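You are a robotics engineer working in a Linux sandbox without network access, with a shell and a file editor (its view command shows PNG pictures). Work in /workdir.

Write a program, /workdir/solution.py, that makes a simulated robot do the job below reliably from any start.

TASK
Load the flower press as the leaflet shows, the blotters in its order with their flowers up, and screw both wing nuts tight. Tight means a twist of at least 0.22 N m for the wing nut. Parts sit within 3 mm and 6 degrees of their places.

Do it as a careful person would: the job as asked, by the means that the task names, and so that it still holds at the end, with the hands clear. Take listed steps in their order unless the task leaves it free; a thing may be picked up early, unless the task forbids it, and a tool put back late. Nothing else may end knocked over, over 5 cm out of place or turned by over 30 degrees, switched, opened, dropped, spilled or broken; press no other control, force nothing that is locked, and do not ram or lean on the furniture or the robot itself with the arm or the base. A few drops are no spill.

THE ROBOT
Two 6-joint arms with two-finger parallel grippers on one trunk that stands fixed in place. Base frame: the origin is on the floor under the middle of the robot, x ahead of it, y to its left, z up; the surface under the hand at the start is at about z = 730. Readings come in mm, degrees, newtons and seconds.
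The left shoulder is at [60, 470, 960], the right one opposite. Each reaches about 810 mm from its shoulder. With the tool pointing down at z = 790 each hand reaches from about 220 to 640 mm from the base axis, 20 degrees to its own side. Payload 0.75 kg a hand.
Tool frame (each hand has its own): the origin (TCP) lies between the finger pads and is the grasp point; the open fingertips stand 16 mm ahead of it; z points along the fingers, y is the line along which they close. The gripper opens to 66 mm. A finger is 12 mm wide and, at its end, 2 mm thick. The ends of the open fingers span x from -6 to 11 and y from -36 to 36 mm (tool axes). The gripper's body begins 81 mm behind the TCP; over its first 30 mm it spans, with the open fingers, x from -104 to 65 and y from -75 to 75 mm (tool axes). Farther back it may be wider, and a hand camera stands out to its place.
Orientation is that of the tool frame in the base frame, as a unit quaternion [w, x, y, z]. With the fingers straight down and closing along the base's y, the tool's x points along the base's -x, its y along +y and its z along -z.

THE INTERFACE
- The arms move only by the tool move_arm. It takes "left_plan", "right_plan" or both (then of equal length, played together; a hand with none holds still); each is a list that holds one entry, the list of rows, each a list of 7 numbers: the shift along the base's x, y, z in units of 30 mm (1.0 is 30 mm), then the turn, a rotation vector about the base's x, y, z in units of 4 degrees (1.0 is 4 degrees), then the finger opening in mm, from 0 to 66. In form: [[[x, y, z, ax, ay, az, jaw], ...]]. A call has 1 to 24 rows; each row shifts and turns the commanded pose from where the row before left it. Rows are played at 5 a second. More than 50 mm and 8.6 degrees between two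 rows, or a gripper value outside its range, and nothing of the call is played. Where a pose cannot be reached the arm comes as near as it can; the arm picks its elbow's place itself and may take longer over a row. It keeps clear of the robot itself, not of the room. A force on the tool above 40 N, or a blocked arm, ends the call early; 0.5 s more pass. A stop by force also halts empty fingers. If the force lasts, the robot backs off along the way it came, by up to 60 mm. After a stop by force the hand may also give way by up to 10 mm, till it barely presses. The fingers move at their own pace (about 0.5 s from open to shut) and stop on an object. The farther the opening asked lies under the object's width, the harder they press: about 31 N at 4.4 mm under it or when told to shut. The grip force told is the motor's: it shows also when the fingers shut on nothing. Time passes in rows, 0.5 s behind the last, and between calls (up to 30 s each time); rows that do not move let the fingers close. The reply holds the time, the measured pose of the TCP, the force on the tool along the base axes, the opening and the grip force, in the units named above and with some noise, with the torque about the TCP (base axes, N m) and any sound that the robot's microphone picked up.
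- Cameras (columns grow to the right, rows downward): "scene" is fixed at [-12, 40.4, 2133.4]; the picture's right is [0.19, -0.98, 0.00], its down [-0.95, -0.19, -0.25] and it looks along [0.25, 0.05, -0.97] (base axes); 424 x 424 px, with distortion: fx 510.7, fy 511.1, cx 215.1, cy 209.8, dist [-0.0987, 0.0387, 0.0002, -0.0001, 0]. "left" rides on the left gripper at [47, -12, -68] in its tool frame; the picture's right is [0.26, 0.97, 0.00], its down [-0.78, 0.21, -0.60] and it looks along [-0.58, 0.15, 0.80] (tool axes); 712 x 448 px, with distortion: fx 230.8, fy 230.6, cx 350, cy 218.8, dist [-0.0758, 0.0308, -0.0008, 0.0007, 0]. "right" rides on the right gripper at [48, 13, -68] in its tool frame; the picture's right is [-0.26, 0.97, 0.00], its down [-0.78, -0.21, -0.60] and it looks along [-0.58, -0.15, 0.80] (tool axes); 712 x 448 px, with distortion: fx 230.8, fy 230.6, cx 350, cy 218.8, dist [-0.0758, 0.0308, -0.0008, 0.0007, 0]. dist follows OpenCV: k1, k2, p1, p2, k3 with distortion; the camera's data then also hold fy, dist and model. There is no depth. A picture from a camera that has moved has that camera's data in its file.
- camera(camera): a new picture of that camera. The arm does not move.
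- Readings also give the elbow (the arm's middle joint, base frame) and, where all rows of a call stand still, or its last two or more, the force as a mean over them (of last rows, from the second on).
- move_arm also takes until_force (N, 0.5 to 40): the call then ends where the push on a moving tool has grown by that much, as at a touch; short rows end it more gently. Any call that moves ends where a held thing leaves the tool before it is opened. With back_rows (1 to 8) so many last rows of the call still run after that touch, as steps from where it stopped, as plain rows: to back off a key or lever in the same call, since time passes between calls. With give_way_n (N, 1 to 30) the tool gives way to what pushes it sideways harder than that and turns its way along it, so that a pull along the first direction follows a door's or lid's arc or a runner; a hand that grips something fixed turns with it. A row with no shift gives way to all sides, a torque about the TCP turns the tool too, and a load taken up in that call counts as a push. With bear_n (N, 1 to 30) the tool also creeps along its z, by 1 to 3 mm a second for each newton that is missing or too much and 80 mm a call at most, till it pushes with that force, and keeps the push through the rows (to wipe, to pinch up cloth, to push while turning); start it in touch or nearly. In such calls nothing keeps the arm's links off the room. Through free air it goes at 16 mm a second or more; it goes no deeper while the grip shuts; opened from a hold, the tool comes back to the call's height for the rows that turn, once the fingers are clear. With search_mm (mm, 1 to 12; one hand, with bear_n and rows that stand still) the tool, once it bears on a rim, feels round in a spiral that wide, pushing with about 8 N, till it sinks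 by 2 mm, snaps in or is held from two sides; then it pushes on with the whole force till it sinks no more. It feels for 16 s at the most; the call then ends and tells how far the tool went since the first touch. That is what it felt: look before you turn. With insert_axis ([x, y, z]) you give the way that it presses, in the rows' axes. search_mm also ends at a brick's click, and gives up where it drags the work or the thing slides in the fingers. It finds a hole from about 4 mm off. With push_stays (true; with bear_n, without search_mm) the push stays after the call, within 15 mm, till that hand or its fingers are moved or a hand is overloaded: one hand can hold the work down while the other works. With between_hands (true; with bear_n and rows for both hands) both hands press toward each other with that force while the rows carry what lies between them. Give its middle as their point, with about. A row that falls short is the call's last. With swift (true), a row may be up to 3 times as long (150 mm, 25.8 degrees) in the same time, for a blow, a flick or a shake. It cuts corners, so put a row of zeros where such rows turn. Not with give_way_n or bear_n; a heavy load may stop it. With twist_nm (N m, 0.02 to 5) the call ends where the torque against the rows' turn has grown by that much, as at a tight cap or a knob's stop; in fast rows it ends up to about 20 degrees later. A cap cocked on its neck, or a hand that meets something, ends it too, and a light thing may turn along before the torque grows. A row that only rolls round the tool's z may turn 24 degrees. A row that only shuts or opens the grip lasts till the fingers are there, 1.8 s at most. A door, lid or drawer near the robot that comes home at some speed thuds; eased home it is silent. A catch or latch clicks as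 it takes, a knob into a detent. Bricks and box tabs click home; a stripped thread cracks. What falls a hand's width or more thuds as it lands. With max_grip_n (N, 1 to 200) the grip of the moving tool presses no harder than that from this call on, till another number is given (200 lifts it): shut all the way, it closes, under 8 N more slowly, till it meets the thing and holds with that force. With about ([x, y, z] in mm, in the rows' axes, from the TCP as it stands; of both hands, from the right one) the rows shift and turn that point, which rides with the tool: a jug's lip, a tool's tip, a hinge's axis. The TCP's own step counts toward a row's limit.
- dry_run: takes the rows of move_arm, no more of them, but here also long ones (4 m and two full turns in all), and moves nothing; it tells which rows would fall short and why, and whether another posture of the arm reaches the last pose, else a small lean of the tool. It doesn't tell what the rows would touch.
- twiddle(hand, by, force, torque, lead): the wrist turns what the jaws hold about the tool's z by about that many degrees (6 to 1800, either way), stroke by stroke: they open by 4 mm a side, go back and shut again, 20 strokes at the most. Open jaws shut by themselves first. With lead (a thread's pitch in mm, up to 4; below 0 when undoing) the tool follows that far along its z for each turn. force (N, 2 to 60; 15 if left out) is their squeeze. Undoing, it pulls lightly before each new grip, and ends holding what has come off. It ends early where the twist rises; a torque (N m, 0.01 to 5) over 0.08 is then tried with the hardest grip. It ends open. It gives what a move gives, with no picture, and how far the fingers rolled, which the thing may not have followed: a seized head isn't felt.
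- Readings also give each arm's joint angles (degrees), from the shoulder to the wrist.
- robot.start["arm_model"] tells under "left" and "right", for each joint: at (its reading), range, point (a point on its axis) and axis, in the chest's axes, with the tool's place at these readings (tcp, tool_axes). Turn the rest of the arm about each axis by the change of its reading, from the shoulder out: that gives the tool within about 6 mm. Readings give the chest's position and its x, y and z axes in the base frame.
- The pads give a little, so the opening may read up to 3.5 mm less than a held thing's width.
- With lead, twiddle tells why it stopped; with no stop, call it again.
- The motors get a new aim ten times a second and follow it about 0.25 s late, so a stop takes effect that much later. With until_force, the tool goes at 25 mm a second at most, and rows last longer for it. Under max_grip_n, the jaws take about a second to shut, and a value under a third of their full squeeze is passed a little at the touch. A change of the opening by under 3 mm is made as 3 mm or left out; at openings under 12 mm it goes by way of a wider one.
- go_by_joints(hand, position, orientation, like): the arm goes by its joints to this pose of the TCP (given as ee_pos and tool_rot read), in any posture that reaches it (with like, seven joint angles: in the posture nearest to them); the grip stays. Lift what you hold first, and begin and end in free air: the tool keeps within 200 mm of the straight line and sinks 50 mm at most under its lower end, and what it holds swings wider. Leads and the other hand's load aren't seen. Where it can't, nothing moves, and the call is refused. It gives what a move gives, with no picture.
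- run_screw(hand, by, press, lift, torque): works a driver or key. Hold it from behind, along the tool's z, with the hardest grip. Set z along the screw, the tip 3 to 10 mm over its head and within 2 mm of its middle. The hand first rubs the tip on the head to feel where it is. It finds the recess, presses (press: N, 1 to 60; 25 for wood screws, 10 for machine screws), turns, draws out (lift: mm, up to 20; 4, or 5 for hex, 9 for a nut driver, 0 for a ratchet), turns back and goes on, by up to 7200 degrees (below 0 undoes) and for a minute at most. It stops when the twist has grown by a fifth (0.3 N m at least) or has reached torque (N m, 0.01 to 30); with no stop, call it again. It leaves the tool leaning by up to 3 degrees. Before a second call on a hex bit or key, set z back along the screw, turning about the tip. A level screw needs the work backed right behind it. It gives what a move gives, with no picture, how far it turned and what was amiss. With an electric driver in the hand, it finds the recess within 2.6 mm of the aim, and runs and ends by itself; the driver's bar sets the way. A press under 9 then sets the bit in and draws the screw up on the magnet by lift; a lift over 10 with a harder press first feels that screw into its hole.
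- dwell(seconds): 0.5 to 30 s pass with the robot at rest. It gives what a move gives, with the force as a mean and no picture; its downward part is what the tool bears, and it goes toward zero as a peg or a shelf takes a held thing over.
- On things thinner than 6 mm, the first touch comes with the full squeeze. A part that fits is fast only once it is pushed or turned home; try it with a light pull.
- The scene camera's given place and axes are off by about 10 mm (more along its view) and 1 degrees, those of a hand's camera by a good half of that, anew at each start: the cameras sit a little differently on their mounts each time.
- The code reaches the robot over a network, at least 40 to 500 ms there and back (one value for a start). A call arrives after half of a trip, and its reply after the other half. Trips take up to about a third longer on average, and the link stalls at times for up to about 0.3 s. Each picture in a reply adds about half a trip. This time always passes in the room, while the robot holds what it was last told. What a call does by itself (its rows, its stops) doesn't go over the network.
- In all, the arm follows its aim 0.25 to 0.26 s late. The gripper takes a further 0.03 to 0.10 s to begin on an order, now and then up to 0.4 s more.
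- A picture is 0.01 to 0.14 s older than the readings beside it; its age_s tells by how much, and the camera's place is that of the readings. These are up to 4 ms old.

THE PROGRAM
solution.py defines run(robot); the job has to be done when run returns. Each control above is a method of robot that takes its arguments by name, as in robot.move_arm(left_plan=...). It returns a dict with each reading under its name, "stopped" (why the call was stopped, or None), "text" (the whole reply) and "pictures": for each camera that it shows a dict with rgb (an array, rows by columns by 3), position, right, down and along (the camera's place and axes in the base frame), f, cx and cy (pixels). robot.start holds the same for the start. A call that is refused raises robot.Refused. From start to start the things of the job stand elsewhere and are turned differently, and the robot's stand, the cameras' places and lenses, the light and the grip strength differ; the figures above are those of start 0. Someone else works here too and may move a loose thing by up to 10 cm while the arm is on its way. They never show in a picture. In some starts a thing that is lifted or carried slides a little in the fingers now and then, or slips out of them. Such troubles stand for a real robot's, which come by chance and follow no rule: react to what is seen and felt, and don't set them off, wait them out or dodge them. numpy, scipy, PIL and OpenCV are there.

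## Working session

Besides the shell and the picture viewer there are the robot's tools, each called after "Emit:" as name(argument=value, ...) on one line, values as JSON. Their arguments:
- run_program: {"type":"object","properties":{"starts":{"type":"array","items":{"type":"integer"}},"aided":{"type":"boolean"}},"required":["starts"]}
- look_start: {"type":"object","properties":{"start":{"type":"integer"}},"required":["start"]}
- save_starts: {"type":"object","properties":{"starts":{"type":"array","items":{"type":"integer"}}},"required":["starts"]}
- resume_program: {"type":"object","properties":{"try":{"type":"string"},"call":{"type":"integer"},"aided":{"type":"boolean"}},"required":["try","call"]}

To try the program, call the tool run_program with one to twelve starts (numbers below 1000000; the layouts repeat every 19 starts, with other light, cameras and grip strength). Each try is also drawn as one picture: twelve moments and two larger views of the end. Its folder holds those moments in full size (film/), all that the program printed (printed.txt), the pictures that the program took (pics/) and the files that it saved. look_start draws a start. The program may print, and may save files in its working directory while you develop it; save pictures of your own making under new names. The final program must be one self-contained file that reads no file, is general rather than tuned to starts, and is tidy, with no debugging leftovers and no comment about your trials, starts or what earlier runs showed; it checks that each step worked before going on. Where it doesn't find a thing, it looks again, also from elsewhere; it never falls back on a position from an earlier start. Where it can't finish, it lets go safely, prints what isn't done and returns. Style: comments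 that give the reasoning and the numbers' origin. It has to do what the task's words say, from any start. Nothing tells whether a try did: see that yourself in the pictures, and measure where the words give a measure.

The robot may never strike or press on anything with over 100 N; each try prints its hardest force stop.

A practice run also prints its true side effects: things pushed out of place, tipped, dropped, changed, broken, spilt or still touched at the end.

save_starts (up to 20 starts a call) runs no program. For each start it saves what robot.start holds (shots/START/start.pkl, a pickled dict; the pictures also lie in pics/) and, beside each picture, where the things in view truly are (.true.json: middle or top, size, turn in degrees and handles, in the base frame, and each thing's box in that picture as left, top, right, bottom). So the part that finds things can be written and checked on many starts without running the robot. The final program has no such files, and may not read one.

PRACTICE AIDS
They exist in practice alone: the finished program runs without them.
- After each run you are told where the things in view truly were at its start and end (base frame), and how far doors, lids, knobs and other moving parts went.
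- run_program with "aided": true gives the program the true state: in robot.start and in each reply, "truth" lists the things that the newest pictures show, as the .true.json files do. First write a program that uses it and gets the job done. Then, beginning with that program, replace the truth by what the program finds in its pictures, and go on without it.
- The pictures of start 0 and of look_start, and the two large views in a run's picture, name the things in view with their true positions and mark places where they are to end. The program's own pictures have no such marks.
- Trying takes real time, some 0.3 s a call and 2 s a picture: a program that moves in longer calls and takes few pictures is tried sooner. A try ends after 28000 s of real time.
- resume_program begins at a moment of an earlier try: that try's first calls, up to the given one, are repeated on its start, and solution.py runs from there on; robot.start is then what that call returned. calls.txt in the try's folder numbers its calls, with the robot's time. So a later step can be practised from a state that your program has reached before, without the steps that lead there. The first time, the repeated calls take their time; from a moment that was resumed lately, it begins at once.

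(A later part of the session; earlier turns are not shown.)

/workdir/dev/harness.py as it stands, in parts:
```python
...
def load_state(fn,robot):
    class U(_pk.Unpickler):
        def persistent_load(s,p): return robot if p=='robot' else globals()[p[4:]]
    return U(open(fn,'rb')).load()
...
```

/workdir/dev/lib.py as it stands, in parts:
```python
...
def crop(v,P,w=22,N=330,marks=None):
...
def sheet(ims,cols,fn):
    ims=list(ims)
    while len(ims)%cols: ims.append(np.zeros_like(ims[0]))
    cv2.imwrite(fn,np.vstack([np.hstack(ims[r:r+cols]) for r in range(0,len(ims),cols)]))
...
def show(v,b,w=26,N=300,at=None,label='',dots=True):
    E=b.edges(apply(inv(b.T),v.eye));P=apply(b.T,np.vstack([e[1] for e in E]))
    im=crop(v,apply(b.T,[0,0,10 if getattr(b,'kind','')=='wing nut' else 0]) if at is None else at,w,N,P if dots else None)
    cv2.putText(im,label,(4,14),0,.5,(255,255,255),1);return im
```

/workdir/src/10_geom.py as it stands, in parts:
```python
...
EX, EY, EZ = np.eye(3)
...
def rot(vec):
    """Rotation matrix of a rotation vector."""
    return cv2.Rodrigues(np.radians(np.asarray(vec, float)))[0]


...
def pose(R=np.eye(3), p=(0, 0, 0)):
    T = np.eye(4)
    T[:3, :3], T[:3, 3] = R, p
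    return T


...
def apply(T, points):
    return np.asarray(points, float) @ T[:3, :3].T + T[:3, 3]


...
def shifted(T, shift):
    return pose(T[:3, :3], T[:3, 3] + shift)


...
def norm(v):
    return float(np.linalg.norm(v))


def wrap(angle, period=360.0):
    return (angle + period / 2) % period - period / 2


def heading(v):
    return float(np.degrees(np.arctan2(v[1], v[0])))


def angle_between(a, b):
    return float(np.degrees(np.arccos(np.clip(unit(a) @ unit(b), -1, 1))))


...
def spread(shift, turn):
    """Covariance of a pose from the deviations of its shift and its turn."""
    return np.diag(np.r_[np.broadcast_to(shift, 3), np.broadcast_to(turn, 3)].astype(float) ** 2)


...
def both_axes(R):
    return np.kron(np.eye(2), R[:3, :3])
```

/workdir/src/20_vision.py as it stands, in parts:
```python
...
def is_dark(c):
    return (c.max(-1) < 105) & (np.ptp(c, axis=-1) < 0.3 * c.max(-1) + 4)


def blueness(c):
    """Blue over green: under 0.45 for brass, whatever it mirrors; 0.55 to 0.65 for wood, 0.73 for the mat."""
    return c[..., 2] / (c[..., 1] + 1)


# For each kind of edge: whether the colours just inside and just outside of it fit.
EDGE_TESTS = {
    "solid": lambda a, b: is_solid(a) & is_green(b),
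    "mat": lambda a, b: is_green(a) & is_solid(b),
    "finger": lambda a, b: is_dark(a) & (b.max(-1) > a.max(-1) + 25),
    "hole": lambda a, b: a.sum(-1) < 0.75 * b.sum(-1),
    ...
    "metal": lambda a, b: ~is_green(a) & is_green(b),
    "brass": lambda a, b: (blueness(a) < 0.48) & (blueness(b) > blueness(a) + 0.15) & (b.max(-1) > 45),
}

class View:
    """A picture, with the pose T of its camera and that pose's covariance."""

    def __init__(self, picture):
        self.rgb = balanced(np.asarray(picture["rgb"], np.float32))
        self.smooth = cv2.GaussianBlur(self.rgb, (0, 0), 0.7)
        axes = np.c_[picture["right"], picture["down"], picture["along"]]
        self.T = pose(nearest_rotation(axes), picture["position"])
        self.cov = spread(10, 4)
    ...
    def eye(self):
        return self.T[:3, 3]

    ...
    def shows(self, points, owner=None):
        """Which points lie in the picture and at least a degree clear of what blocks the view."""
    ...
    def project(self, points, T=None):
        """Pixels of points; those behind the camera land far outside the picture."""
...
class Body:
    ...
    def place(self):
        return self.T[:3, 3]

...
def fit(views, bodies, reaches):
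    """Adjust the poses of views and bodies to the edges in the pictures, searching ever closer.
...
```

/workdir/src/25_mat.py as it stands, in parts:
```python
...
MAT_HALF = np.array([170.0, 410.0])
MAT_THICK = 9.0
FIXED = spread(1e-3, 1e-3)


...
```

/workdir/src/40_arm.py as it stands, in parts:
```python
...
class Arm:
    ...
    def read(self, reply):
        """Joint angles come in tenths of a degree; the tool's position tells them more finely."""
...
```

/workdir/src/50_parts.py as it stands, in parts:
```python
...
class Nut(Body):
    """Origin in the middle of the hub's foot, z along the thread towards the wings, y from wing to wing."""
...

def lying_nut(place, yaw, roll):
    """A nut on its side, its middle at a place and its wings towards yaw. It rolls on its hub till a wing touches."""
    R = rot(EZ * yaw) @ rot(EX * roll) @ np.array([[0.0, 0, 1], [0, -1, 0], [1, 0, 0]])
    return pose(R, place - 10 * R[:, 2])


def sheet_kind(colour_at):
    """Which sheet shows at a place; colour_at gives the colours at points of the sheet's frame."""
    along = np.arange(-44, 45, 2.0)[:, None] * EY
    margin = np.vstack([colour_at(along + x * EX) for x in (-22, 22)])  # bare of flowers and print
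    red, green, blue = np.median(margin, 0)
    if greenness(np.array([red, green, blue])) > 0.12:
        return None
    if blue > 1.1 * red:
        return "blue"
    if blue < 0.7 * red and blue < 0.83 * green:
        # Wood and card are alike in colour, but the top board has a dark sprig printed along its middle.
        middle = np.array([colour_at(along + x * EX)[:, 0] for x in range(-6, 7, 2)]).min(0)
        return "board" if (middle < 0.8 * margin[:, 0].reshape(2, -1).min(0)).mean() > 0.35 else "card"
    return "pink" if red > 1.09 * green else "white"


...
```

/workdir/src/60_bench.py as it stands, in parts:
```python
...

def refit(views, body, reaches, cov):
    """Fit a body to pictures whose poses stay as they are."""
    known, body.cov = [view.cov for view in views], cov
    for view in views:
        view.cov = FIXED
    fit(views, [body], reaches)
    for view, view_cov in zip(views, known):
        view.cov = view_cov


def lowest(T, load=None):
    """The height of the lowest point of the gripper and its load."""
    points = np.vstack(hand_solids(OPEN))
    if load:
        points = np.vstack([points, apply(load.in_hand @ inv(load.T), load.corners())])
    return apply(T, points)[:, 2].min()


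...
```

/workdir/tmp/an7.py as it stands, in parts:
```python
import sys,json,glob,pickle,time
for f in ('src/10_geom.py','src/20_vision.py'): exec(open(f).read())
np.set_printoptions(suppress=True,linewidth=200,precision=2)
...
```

View /workdir/tmp/a.png

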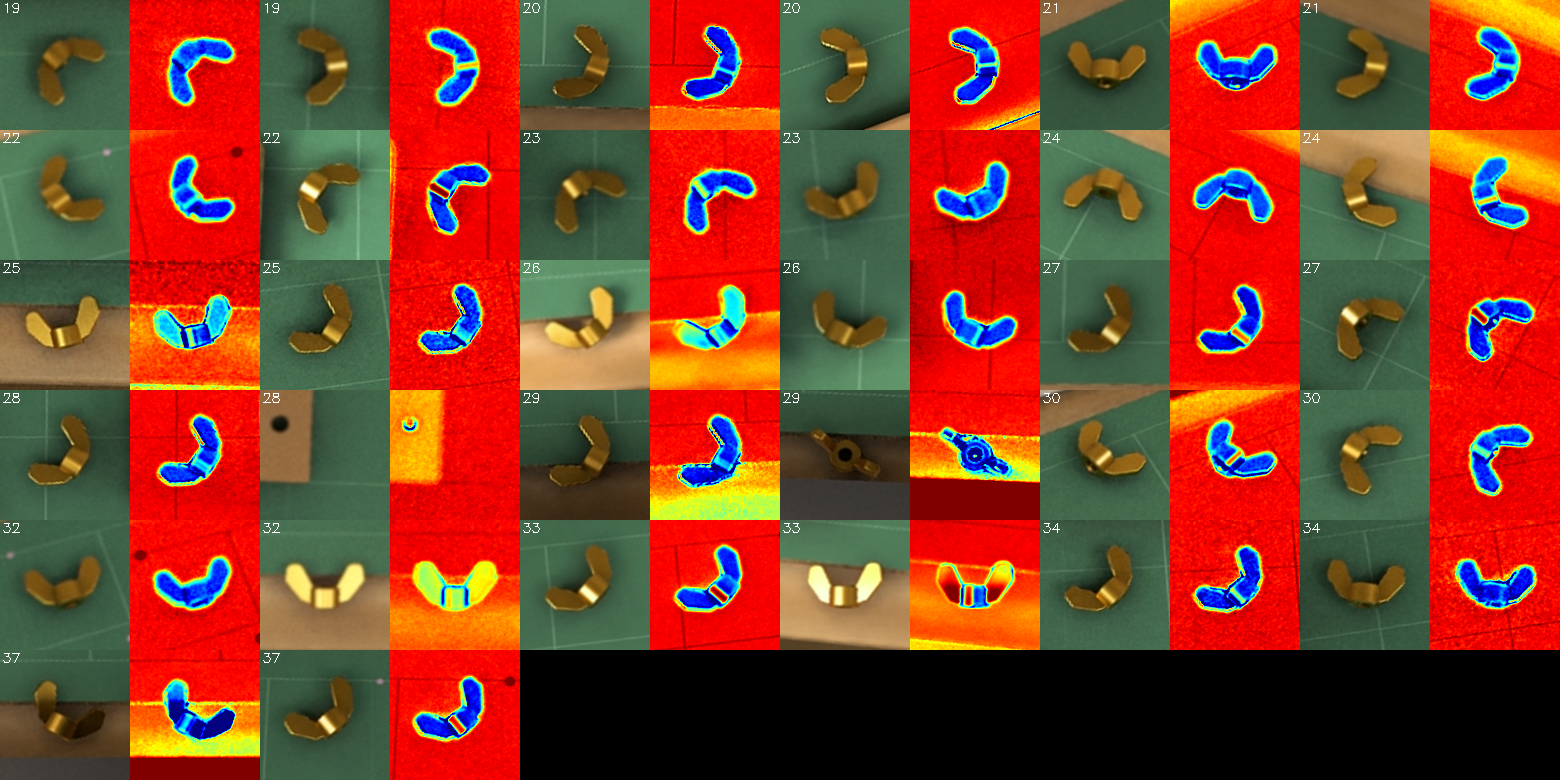

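```bash
cd /workdir && python3 - <<'E'
s=open('src/20_vision.py').read()
s=s.replace('''    return c[..., 2] / (c[..., 1] + 1)

''','''    return c[..., 2] / (c[..., 1] + 1)


def is_glint(c):
    """Brass that mirrors a lamp: as bright in green as in red, which sunlit wood is not."""
    return (c[..., 1] > 190) & (abs(c[..., 0] - c[..., 1]) < 0.15 * c[..., 1]) & (blueness(c) < 0.9)

''')
s=s.replace('''    "brass": lambda a, b: (blueness(a) < 0.48) & (blueness(b) > blueness(a) + 0.15) & (b.max(-1) > 45),''',
'''    "brass": lambda a, b: (np.where(is_glint(a), a[..., 1] > b[..., 1] + 35,
                                    (blueness(a) < 0.55) & (blueness(b) > blueness(a) + 0.12))
                           & ~(is_dark(b) & (b.max(-1) < a.max(-1) / 2))),''')
s+='''def refit(views, body, reaches, cov):
    """Fit a body to pictures whose poses stay as they are."""
    known, body.cov = [view.cov for view in views], cov
    for view in views:
        view.cov = FIXED
    fit(views, [body], reaches)
    for view, view_cov in zip(views, known):
        view.cov = view_cov


'''
s=s.replace('''class View:''','''FIXED = spread(1e-3, 1e-3)  # the covariance of a pose that a fit is to leave alone


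class View:''')
open('src/20_vision.py','w').write(s)
s=open('src/25_mat.py').read().replace('FIXED = spread(1e-3, 1e-3)\n','');open('src/25_mat.py','w').write(s)
s=open('src/60_bench.py').read();a=s.index('def refit');b=s.index('def lowest');open('src/60_bench.py','w').write(s[:a]+s[b:])
s=open('src/50_parts.py').read()
a=s.index('def lying_nut');b=s.index('def sheet_kind')
s=s[:a]+'''NUT_MIDDLE = np.array([0, 0, 9.0])


def floor_at(point):
    """The height of the mat or, beside it, of the table."""
    return 0.0 if (abs(point[:2]) < MAT_HALF).all() else -MAT_THICK


def nut_attitude(yaw, pitch, roll):
    """A nut with its wings towards yaw and raised by pitch: 0 on its side, 90 standing."""
    return rot(EZ * yaw) @ rot(EY * -pitch) @ rot(EX * roll) @ np.array([[0.0, 0, 1], [0, -1, 0], [1, 0, 0]])


def brass_patch(view, place):
    """The patch of brass nearest a place, as a mask of the picture, or None."""
    colours, spot = view.smooth, view.project(place)
    scale = view.focal[0] / norm(place - view.eye)  # pixels a millimetre
    mask = ((blueness(colours) < 0.52) & (colours[..., 0] > colours[..., 1])) | is_glint(colours)
    mask = cv2.morphologyEx(mask.astype(np.uint8), cv2.MORPH_OPEN, np.ones((3, 3)))
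    _, labels, stats, centres = cv2.connectedComponentsWithStats(cv2.dilate(mask, np.ones((5, 5))))
    areas, distances = stats[:, cv2.CC_STAT_AREA] / scale ** 2, np.linalg.norm(centres - spot, axis=1) / scale
    distances[(areas < 100) | (areas > 1200)] = np.inf
    return (labels == distances.argmin()) & (mask > 0) if distances.min() < 25 else None


def recognise_nut(views, place):
    """The nut near a place, however it lies, from close views; None if there is none.

    On a flat top it stands, or lies rolled by 16 degrees with one wing down; against the mat's edge it
    may lean any way. Attitudes are ranked by how their outline covers the brass, and the best are fitted.
    """
    patches = [(view, np.argwhere(mask)[:, ::-1]) for view in views
               for mask in [brass_patch(view, place)] if mask is not None]
    if not patches:
        return None
    rays = [(view.eye, view.rays(pixels.mean(0))[0]) for view, pixels in patches]
    middle = np.mean([eye + ray * (place[2] - eye[2]) / ray[2] for eye, ray in rays], 0)
    solids = Nut(np.eye(4)).solids

    def overlap(T):
        total = 0
        for view, pixels in patches:
            outlines = [view.project(apply(T, solid)) - pixels.mean(0) + 100 for solid in solids]
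            drawn = np.zeros((200, 200), np.uint8)
            for outline in outlines:
                cv2.fillConvexPoly(drawn, cv2.convexHull(np.int32(outline.round())), 1)
            moments = cv2.moments(drawn)
            centre = np.array([moments["m10"], moments["m01"]]) / max(moments["m00"], 1)
            columns, rows = np.clip(np.round(pixels - pixels.mean(0) + centre), 0, 199).astype(int).T
            shared = drawn[rows, columns].sum()
            total += shared / (len(pixels) + moments["m00"] - shared)
        return total

    at_rim = abs((abs(middle[:2]) - MAT_HALF).max()) < 22
    leans = [(pitch, roll) for pitch in ((-20, 0, 20, 40, 60) if at_rim else (0,)) for roll in (-16, 16)] + [(90, 0)]
    guesses = [pose(R, middle - R @ NUT_MIDDLE) for pitch, roll in leans
               for R in (nut_attitude(yaw, pitch, roll) for yaw in range(0, 180 if pitch == 90 else 360, 15))]
    nuts = [Nut(T) for T in sorted(guesses, key=overlap, reverse=True)[:8 if at_rim else 4]]
    for nut in nuts:
        refit(views, nut, (6, 4, 3, 2), spread(4, 8))
    nut = max(nuts, key=lambda nut: nut.seen)
    return nut if nut.share > 0.45 else None


'''+s[b:]
open('src/50_parts.py','w').write(s)
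E
cat > tmp/d8.py <<'E'
exec(open('/workdir/dev/lib.py').read())
DS={int(d.split('start')[1]):d for d in sorted(glob.glob('runs/02[67]_start*'))}
ims=[];N={}
for s,d in DS.items():
    D=load_state(d+'/data.pkl',None)
    for k,(t,p,V) in enumerate(D['nuts']):
        V=[v for v in V if v.locked];t0=time.time();q=p+[4,-4,0];q[2]=floor_at(q)+7
        n=recognise_nut(V,q)
        if n is None: print(s,'none');continue
        N[s,k]=n.T
        ax=n.T[:3,2];print(s,apply(n.T,[0,0,10])-p,'yaw err %.0f pitch %.0f (%.0f) roll %.0f'%(wrap(heading(ax)+90-t['yaw']),90-angle_between(ax,EZ),90-t['tilt'],np.degrees(np.arcsin(n.T[2,1]))),'low %.1f'%apply(n.T,np.vstack(n.solids))[:,2].min(),n.seen,n.expected,'%.1fs'%(time.time()-t0))
        ims+=[show(v,n,28,130,label=str(s)) for v in (V*2)[:2]]
sheet(ims,12,'tmp/a.png');pickle.dump(N,open('tmp/nuts.pkl','wb'))
E
python3 tmp/d8.py
```

```text
19 [-0.65 -0.25  2.75] yaw err -0 pitch 1 (0) roll 3 low 2.6 96 127 0.4s
19 [-0.69  0.48  3.61] yaw err 0 pitch -6 (0) roll -2 low 3.8 87 127 0.4s
20 [-0.28 -0.21  0.53] yaw err -1 pitch 3 (0) roll -1 low 0.0 114 129 1.2s
20 [0.18 0.12 0.98] yaw err -1 pitch -2 (0) roll -1 low 1.0 106 128 0.4s
21 none
21 [ 0.91  0.86 -0.25] yaw err -0 pitch -2 (0) roll -1 low -0.2 56 121 0.4s
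22 [ 0.53 -0.55  0.64] yaw err -0 pitch 1 (0) roll 2 low 0.6 108 126 0.4s
22 [0.17 0.11 2.82] yaw err 0 pitch 0 (0) roll 6 low 2.8 94 129 0.4s
23 [-1.02  0.09  1.9 ] yaw err -0 pitch 0 (0) roll -5 low 1.8 97 128 0.4s
23 [-0.3  -0.3   1.67] yaw err 0 pitch -1 (0) roll -2 low 1.7 94 125 0.4s
24 [ 0.62  0.41 -0.37] yaw err -1 pitch 5 (0) roll -2 low -1.2 99 130 0.4s
24 [ 0.99 -0.02 -0.42] yaw err -1 pitch 1 (0) roll 2 low -0.6 92 124 1.1s
25 [ 0.71  0.16 -4.56] yaw err 5 pitch 15 (3) roll -4 low -16.0 94 130 1.0s
25 [ 0.06 -0.39  2.59] yaw err 1 pitch -6 (0) roll -3 low 2.8 99 128 0.3s
26 [ 0.69  0.13 -0.6 ] yaw err 4 pitch 9 (10) roll 25 low -10.4 97 129 1.0s
26 [ 0.42 -0.24  1.21] yaw err 1 pitch 1 (0) roll -7 low 1.1 100 126 0.4s
27 [-0.03 -0.27  1.88] yaw err -0 pitch 0 (0) roll -3 low 1.9 97 127 0.3s
27 [ 0.71  0.83 -0.08] yaw err -2 pitch 7 (0) roll -1 low -1.2 99 129 0.3s
28 [-0.77  0.14  1.97] yaw err -1 pitch 5 (0) roll 9 low 1.1 92 126 0.4s
28 none
29 [-0.1   0.24  1.38] yaw err -0 pitch -0 (0) roll -2 low 1.4 99 126 0.9s
29 [-0.16 -4.1  -5.51] yaw err -78 pitch 71 (90) roll 19 low -16.2 69 111 0.8s
30 [ 0.88 -0.79 -0.04] yaw err 1 pitch 0 (0) roll -1 low -0.0 85 120 0.3s
30 [-0.09 -0.58  0.71] yaw err 0 pitch -1 (0) roll 1 low 0.7 99 127 0.3s
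32 [0.2  0.01 0.78] yaw err -1 pitch -3 (0) roll 1 low 0.9 96 125 0.4s
32 [ 0.26 -0.07  0.08] yaw err -1 pitch 14 (16) roll -4 low -8.1 76 128 1.0s
33 [0.53 0.24 1.07] yaw err -0 pitch -3 (0) roll -1 low 1.2 103 126 0.3s
33 [-0.36  0.23 -0.21] yaw err 1 pitch 1 (3) roll 17 low -9.4 91 127 0.9s
34 [0.16 0.39 2.7 ] yaw err 0 pitch -5 (0) roll -3 low 2.9 88 126 0.4s
34 [ 0.28 -0.32  0.34] yaw err 0 pitch 2 (0) roll 0 low 0.1 78 128 0.3s
37 [ 0.08 -0.91 -1.29] yaw err -1 pitch 5 (7) roll -22 low -10.2 98 122 0.7s
37 [0.39 0.46 1.76] yaw err -0 pitch -4 (0) roll -2 low 1.9 94 127 0.3s
```

View /workdir/tmp/a.png

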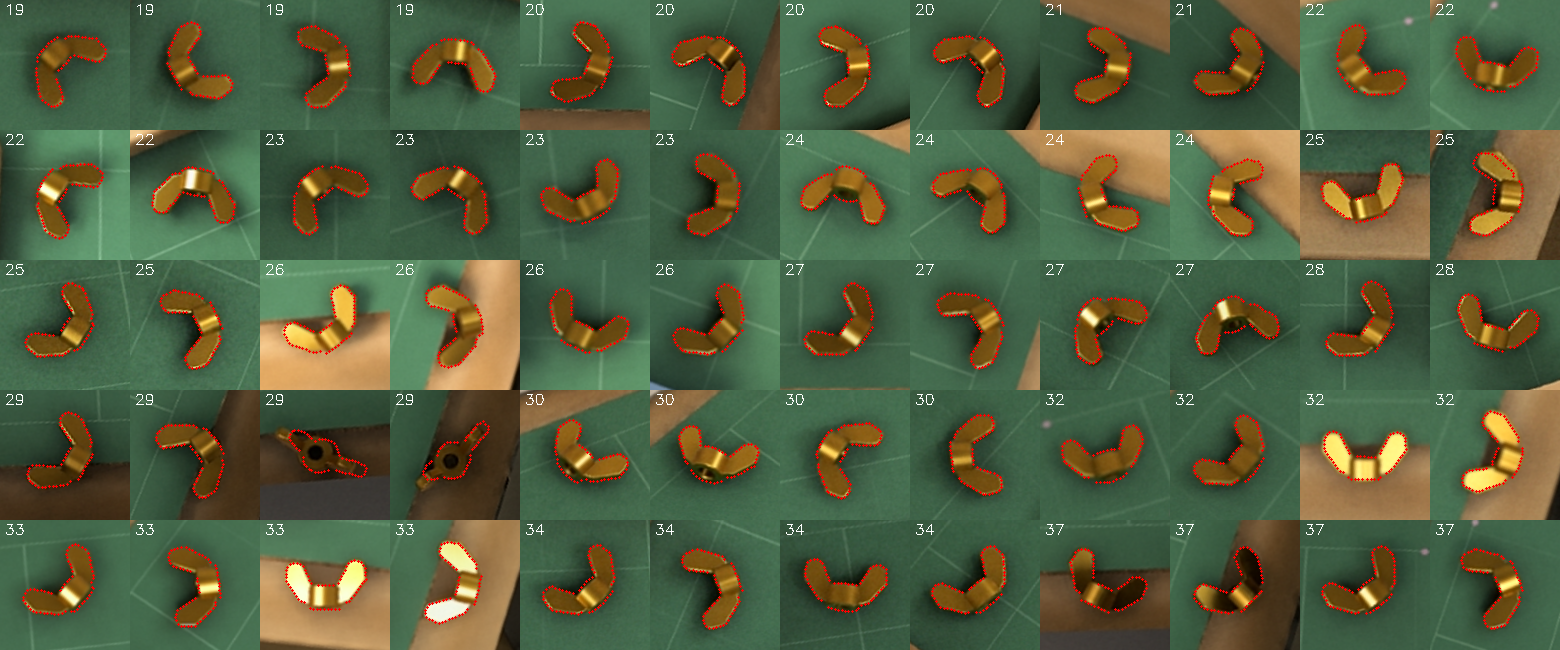

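```bash
cd /workdir && python3 - <<'E'
s=open('src/20_vision.py').read()
s=s.replace('''    "brass": lambda a, b: (np.where(is_glint(a), a[..., 1] > b[..., 1] + 35,
                                    (blueness(a) < 0.55) & (blueness(b) > blueness(a) + 0.12))
                           & ~(is_dark(b) & (b.max(-1) < a.max(-1) / 2))),''','''    "brass": lambda a, b: np.where(is_glint(a), a[..., 1] > b[..., 1] + 35,
                                   (blueness(a) < 0.55) & (blueness(b) > blueness(a) + 0.12)),''')
open('src/20_vision.py','w').write(s)
s=open('src/50_parts.py').read()
s=s.replace('''def floor_at(point):
    """The height of the mat or, beside it, of the table."""
    return 0.0 if (abs(point[:2]) < MAT_HALF).all() else -MAT_THICK
''','''def floor_at(points, margin=0):
    """The height of the mat, taken larger by a margin, or beside it of the table."""
    return np.where((abs(points[..., :2]) < MAT_HALF + margin).all(-1), 0, -MAT_THICK)


def at_rim(place):
    return abs((abs(place[:2]) - MAT_HALF).max()) < 22


def see_resting_nut(views, nut):
    """Fit a nut that rests on the mat or the table. A picture tells distance poorly, but the floor does."""
    standing = nut.T[2, 2] > 0.97
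    for reaches in ((6, 4), (3,), (2,)):
        corners, sight = apply(nut.T, np.vstack(nut.solids)), nut.place - views[-1].eye
        nut.T = shifted(nut.T, -(corners[:, 2] - floor_at(corners, -2)).min() * sight / sight[2])
        own = both_axes(nut.T) @ spread(0, [1, 1, 8] if standing else [8, 6 if at_rim(nut.place) else 1, 8])
        refit(views, nut, reaches, spread([4, 4, 0.2], 0) + own @ both_axes(nut.T).T)
''')
s=s.replace('''    at_rim = abs((abs(middle[:2]) - MAT_HALF).max()) < 22
    leans = [(pitch, roll) for pitch in ((-20, 0, 20, 40, 60) if at_rim else (0,)) for roll in (-16, 16)] + [(90, 0)]
''','''    pitches = (-20, 0, 20, 40) if at_rim(middle) else (0,)
    leans = [(pitch, roll) for pitch in pitches for roll in (-16, 0, 16)] + [(90, 0)]
''')
s=s.replace('''[:8 if at_rim else 4]]
    for nut in nuts:
        refit(views, nut, (6, 4, 3, 2), spread(4, 8))''','''[:4 + len(pitches)]]
    for nut in nuts:
        see_resting_nut(views, nut)''')
s=s.replace("or lies rolled by 16 degrees with one wing down;","or lies rolled by up to 16 degrees, when a wing is down;")
open('src/50_parts.py','w').write(s)
E
python3 tmp/d8.py
```

```text
19 [-0.52 -0.46  0.27] yaw err 1 pitch 1 (0) roll -0 low 0.1 118 128 0.6s
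19 [-0.24  0.4   0.08] yaw err -1 pitch -0 (0) roll 0 low 0.1 109 128 0.6s
20 [-0.23 -0.24 -0.02] yaw err -1 pitch -0 (0) roll 0 low 0.0 125 128 1.3s
20 [ 0.47 -0.03 -0.1 ] yaw err -1 pitch -2 (0) roll 1 low -0.0 118 128 0.5s
21 [ 0.4  -0.76  0.01] yaw err 0 pitch 0 (0) roll 1 low 0.0 99 120 0.5s
21 [ 0.97  0.7  -0.16] yaw err -0 pitch -1 (0) roll 2 low -0.1 109 122 0.4s
22 [ 0.71 -0.71 -0.05] yaw err 0 pitch -1 (0) roll 1 low -0.0 118 126 0.5s
22 [0.41 0.51 0.07] yaw err -0 pitch -0 (0) roll 1 low 0.1 114 130 0.6s
23 [-0.71  0.19  0.47] yaw err 1 pitch 2 (0) roll 3 low 0.2 115 130 0.6s
23 [-0.03 -0.31  0.14] yaw err -0 pitch 0 (0) roll 1 low 0.1 100 127 0.6s
24 [0.12 0.27 0.38] yaw err -0 pitch 3 (0) roll -2 low -0.0 112 129 0.4s
24 [ 0.93 -0.1  -0.09] yaw err -1 pitch -2 (0) roll 2 low -0.0 108 122 1.1s
25 [-0.38  0.43  0.33] yaw err 0 pitch 0 (3) roll 20 low -9.3 111 126 1.3s
25 [ 0.31 -0.67  0.02] yaw err 0 pitch -2 (0) roll -0 low 0.1 118 126 0.6s
26 [0.4  0.52 1.35] yaw err 1 pitch 7 (10) roll 28 low -9.3 102 126 1.3s
26 [ 0.66 -0.26 -0.05] yaw err -0 pitch -1 (0) roll 1 low -0.0 116 126 0.6s
27 [ 0.27 -0.48  0.08] yaw err 0 pitch -0 (0) roll -2 low 0.1 109 126 0.6s
27 [0.41 0.26 0.31] yaw err 3 pitch 2 (0) roll 1 low -0.1 111 127 0.5s
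28 [-0.36  0.28  0.48] yaw err -0 pitch 3 (0) roll 1 low 0.1 117 124 0.5s
28 none
29 [ 0.04  0.05 -0.14] yaw err -0 pitch 1 (0) roll 1 low -0.4 121 128 0.9s
29 none
30 [ 0.96 -0.74 -0.04] yaw err 1 pitch 0 (0) roll 0 low -0.0 98 119 0.6s
30 [ 0.15 -0.63 -0.07] yaw err 1 pitch -1 (0) roll 0 low -0.0 123 127 0.6s
32 [ 0.36 -0.11  0.03] yaw err -0 pitch -1 (0) roll 1 low 0.1 120 125 0.5s
32 [ 0.19 -0.08 -0.16] yaw err 0 pitch 13 (16) roll -1 low -8.3 116 128 1.2s
33 [ 0.79  0.02 -0.04] yaw err -0 pitch -1 (0) roll -0 low -0.0 117 126 0.4s
33 [-0.41  0.39  0.52] yaw err 1 pitch 3 (3) roll 15 low -9.0 91 126 1.1s
34 [0.32 0.14 0.03] yaw err -0 pitch -0 (0) roll -1 low 0.1 113 126 0.6s
34 [ 0.37 -0.24  0.24] yaw err 0 pitch 1 (0) roll -0 low 0.1 116 127 0.5s
37 [-0.15 -0.84  0.4 ] yaw err -0 pitch 5 (7) roll -24 low -9.1 110 123 0.9s
37 [0.66 0.13 0.01] yaw err -0 pitch -1 (0) roll -2 low 0.0 117 126 0.5s
```

View /workdir/tmp/a.png

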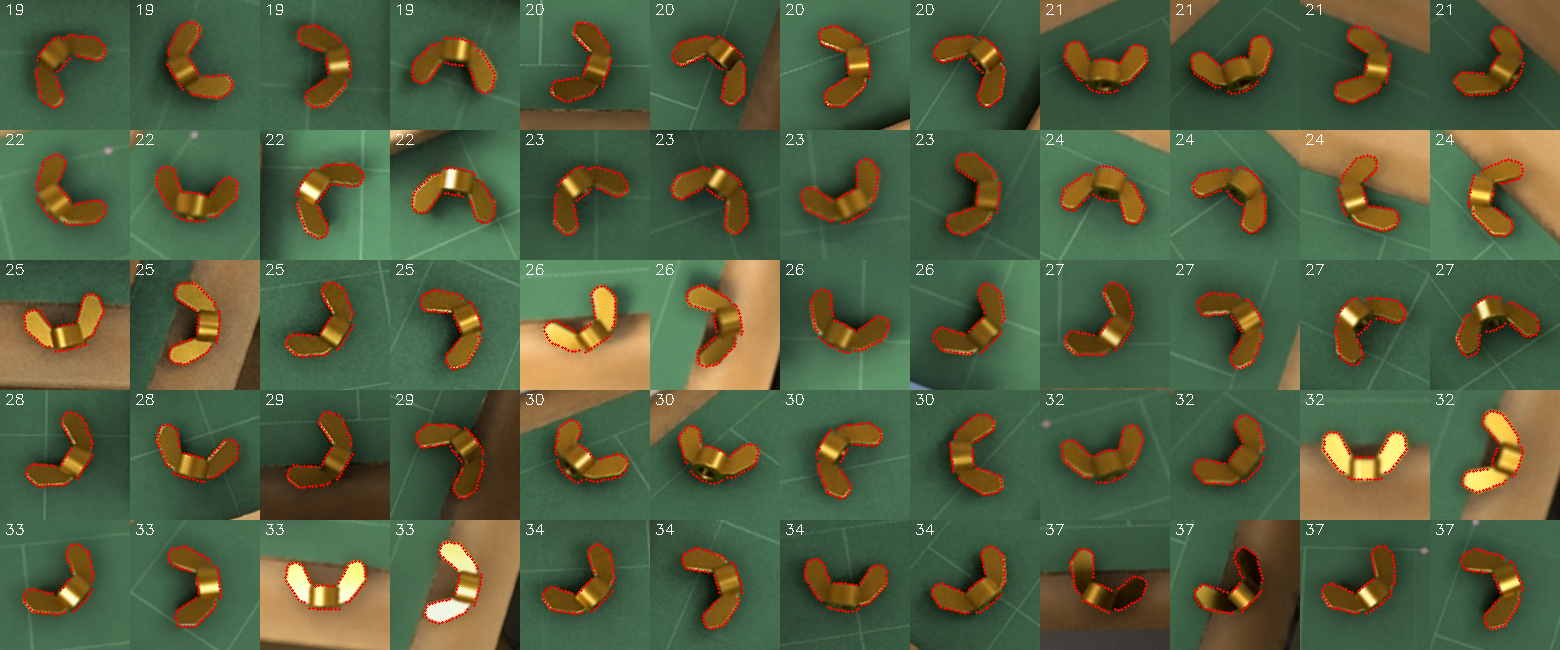

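```bash
cd /workdir && cat > tmp/d9.py <<'E'
exec(open('/workdir/dev/lib.py').read())
D=load_state('runs/027_start29/data.pkl',None);t,p,V=D['nuts'][1];print(t,p)
ims=[]
for v in V:
    m=brass_patch(v,p);print(None if m is None else m.sum())
    v2=__import__('copy').copy(v);v2.rgb=np.clip(v.rgb*3,0,255)
    n=Nut(pose(rot(EZ*(t['yaw']+90)),p-10*EZ));ims.append(show(v2,n,30,300))
    see_resting_nut(V,n);print(n.place,n.T[:3,2],n.seen,n.expected);ims.append(show(v2,n,30,300))
    c=v.smooth;v2.rgb=np.dstack([blueness(c)<.52,blueness(c)<.45,blueness(c)<.38]).astype(np.float32)*255;ims.append(crop(v2,p,30,300))
sheet(ims,3,'tmp/a.png')
E
python3 tmp/d9.py
```

```text
{'name': 'wing nut', 'centre': [200.0, 159.0, 740.0], 'size': [36.0, 14.0, 20.0], 'yaw': 60.0, 'tilt': 0, 'foot_top_z': [730.0, 750.0]} [-180.  129.    1.]
862
[-179.67  128.68   -8.94] [0.   0.01 1.  ] 92 113
None
[-179.64  128.69   -8.95] [-0.  0.  1.] 92 113
```

View /workdir/tmp/a.png

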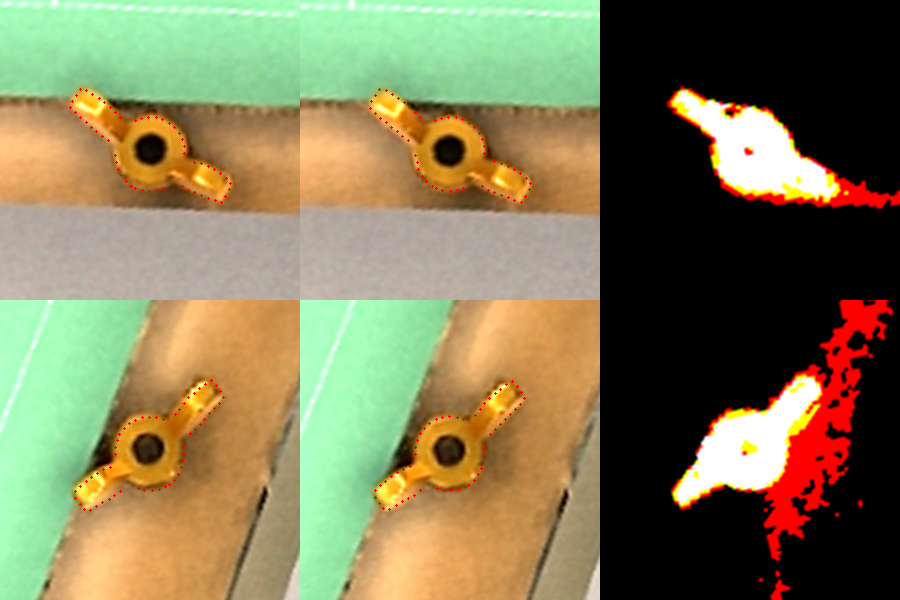

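```bash
cd /workdir && sed -i 's/mask = ((blueness(colours) < 0.52)/mask = ((blueness(colours) < 0.45)/' src/50_parts.py && python3 tmp/d8.py | grep -E "^(29|32|33|26|25|37)" ; cat > tmp/d10.py <<'E'
exec(open('/workdir/dev/lib.py').read())
DS={int(d.split('start')[1]):d for d in sorted(glob.glob('runs/02[67]_start*'))}
ims=[]
def two(v,p):
    a=crop(v,p,22,110);b=a.astype(np.float32)[:,:,::-1];bl=blueness(b)
    return np.hstack([a,cv2.applyColorMap((np.clip((bl-.5)/.5,0,1)*255).astype(np.uint8),cv2.COLORMAP_JET)])
for s,d in DS.items():
    D=load_state(d+'/data.pkl',None);V=[v for n in D['nuts'] for v in n[2]]+load_state(d+'/survey.pkl',None)
    for e in (-1,1):
        p=np.array([-105,e*115,10.]);v=min([v for v in V if v.shows(p)],key=lambda v:norm(v.eye-p));ims.append(two(v,p))
for n,v,T,B in load_state('runs/016_start1/views.pkl',None)[:17]: ims.append(two(v,B[0].place))
sheet(ims,7,'tmp/a.png')
E
python3 tmp/d10.py
```

```text
25 [-0.38  0.43  0.45] yaw err 0 pitch 1 (3) roll 20 low -9.2 110 127 1.4s
25 [ 0.11 -0.41  0.02] yaw err -2 pitch -3 (0) roll 14 low 0.1 119 127 0.6s
26 [0.45 0.49 1.2 ] yaw err 2 pitch 8 (10) roll 28 low -9.3 102 126 1.3s
26 [ 0.63 -0.32 -0.04] yaw err -0 pitch -1 (0) roll -0 low 0.0 111 124 0.6s
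29 [ 0.04  0.03 -0.19] yaw err -0 pitch 1 (0) roll 1 low -0.4 121 128 1.4s
29 [ 0.27 -0.4   0.08] yaw err 159 pitch 90 (90) roll -0 low -9.0 99 114 1.3s
32 [ 0.36 -0.12 -0.02] yaw err -0 pitch -0 (0) roll 1 low 0.0 120 124 0.6s
32 [ 0.18 -0.1  -0.11] yaw err 0 pitch 13 (16) roll -1 low -8.2 114 128 1.3s
33 [ 0.8   0.02 -0.02] yaw err -1 pitch -1 (0) roll -0 low 0.0 120 126 0.6s
33 [-0.22  0.69  1.99] yaw err 3 pitch 13 (3) roll 9 low -9.1 85 129 1.3s
37 [-0.11 -0.8   0.2 ] yaw err -0 pitch 4 (7) roll -23 low -9.1 107 122 1.3s
37 [0.65 0.14 0.01] yaw err -0 pitch -1 (0) roll -2 low 0.0 119 127 0.6s
```

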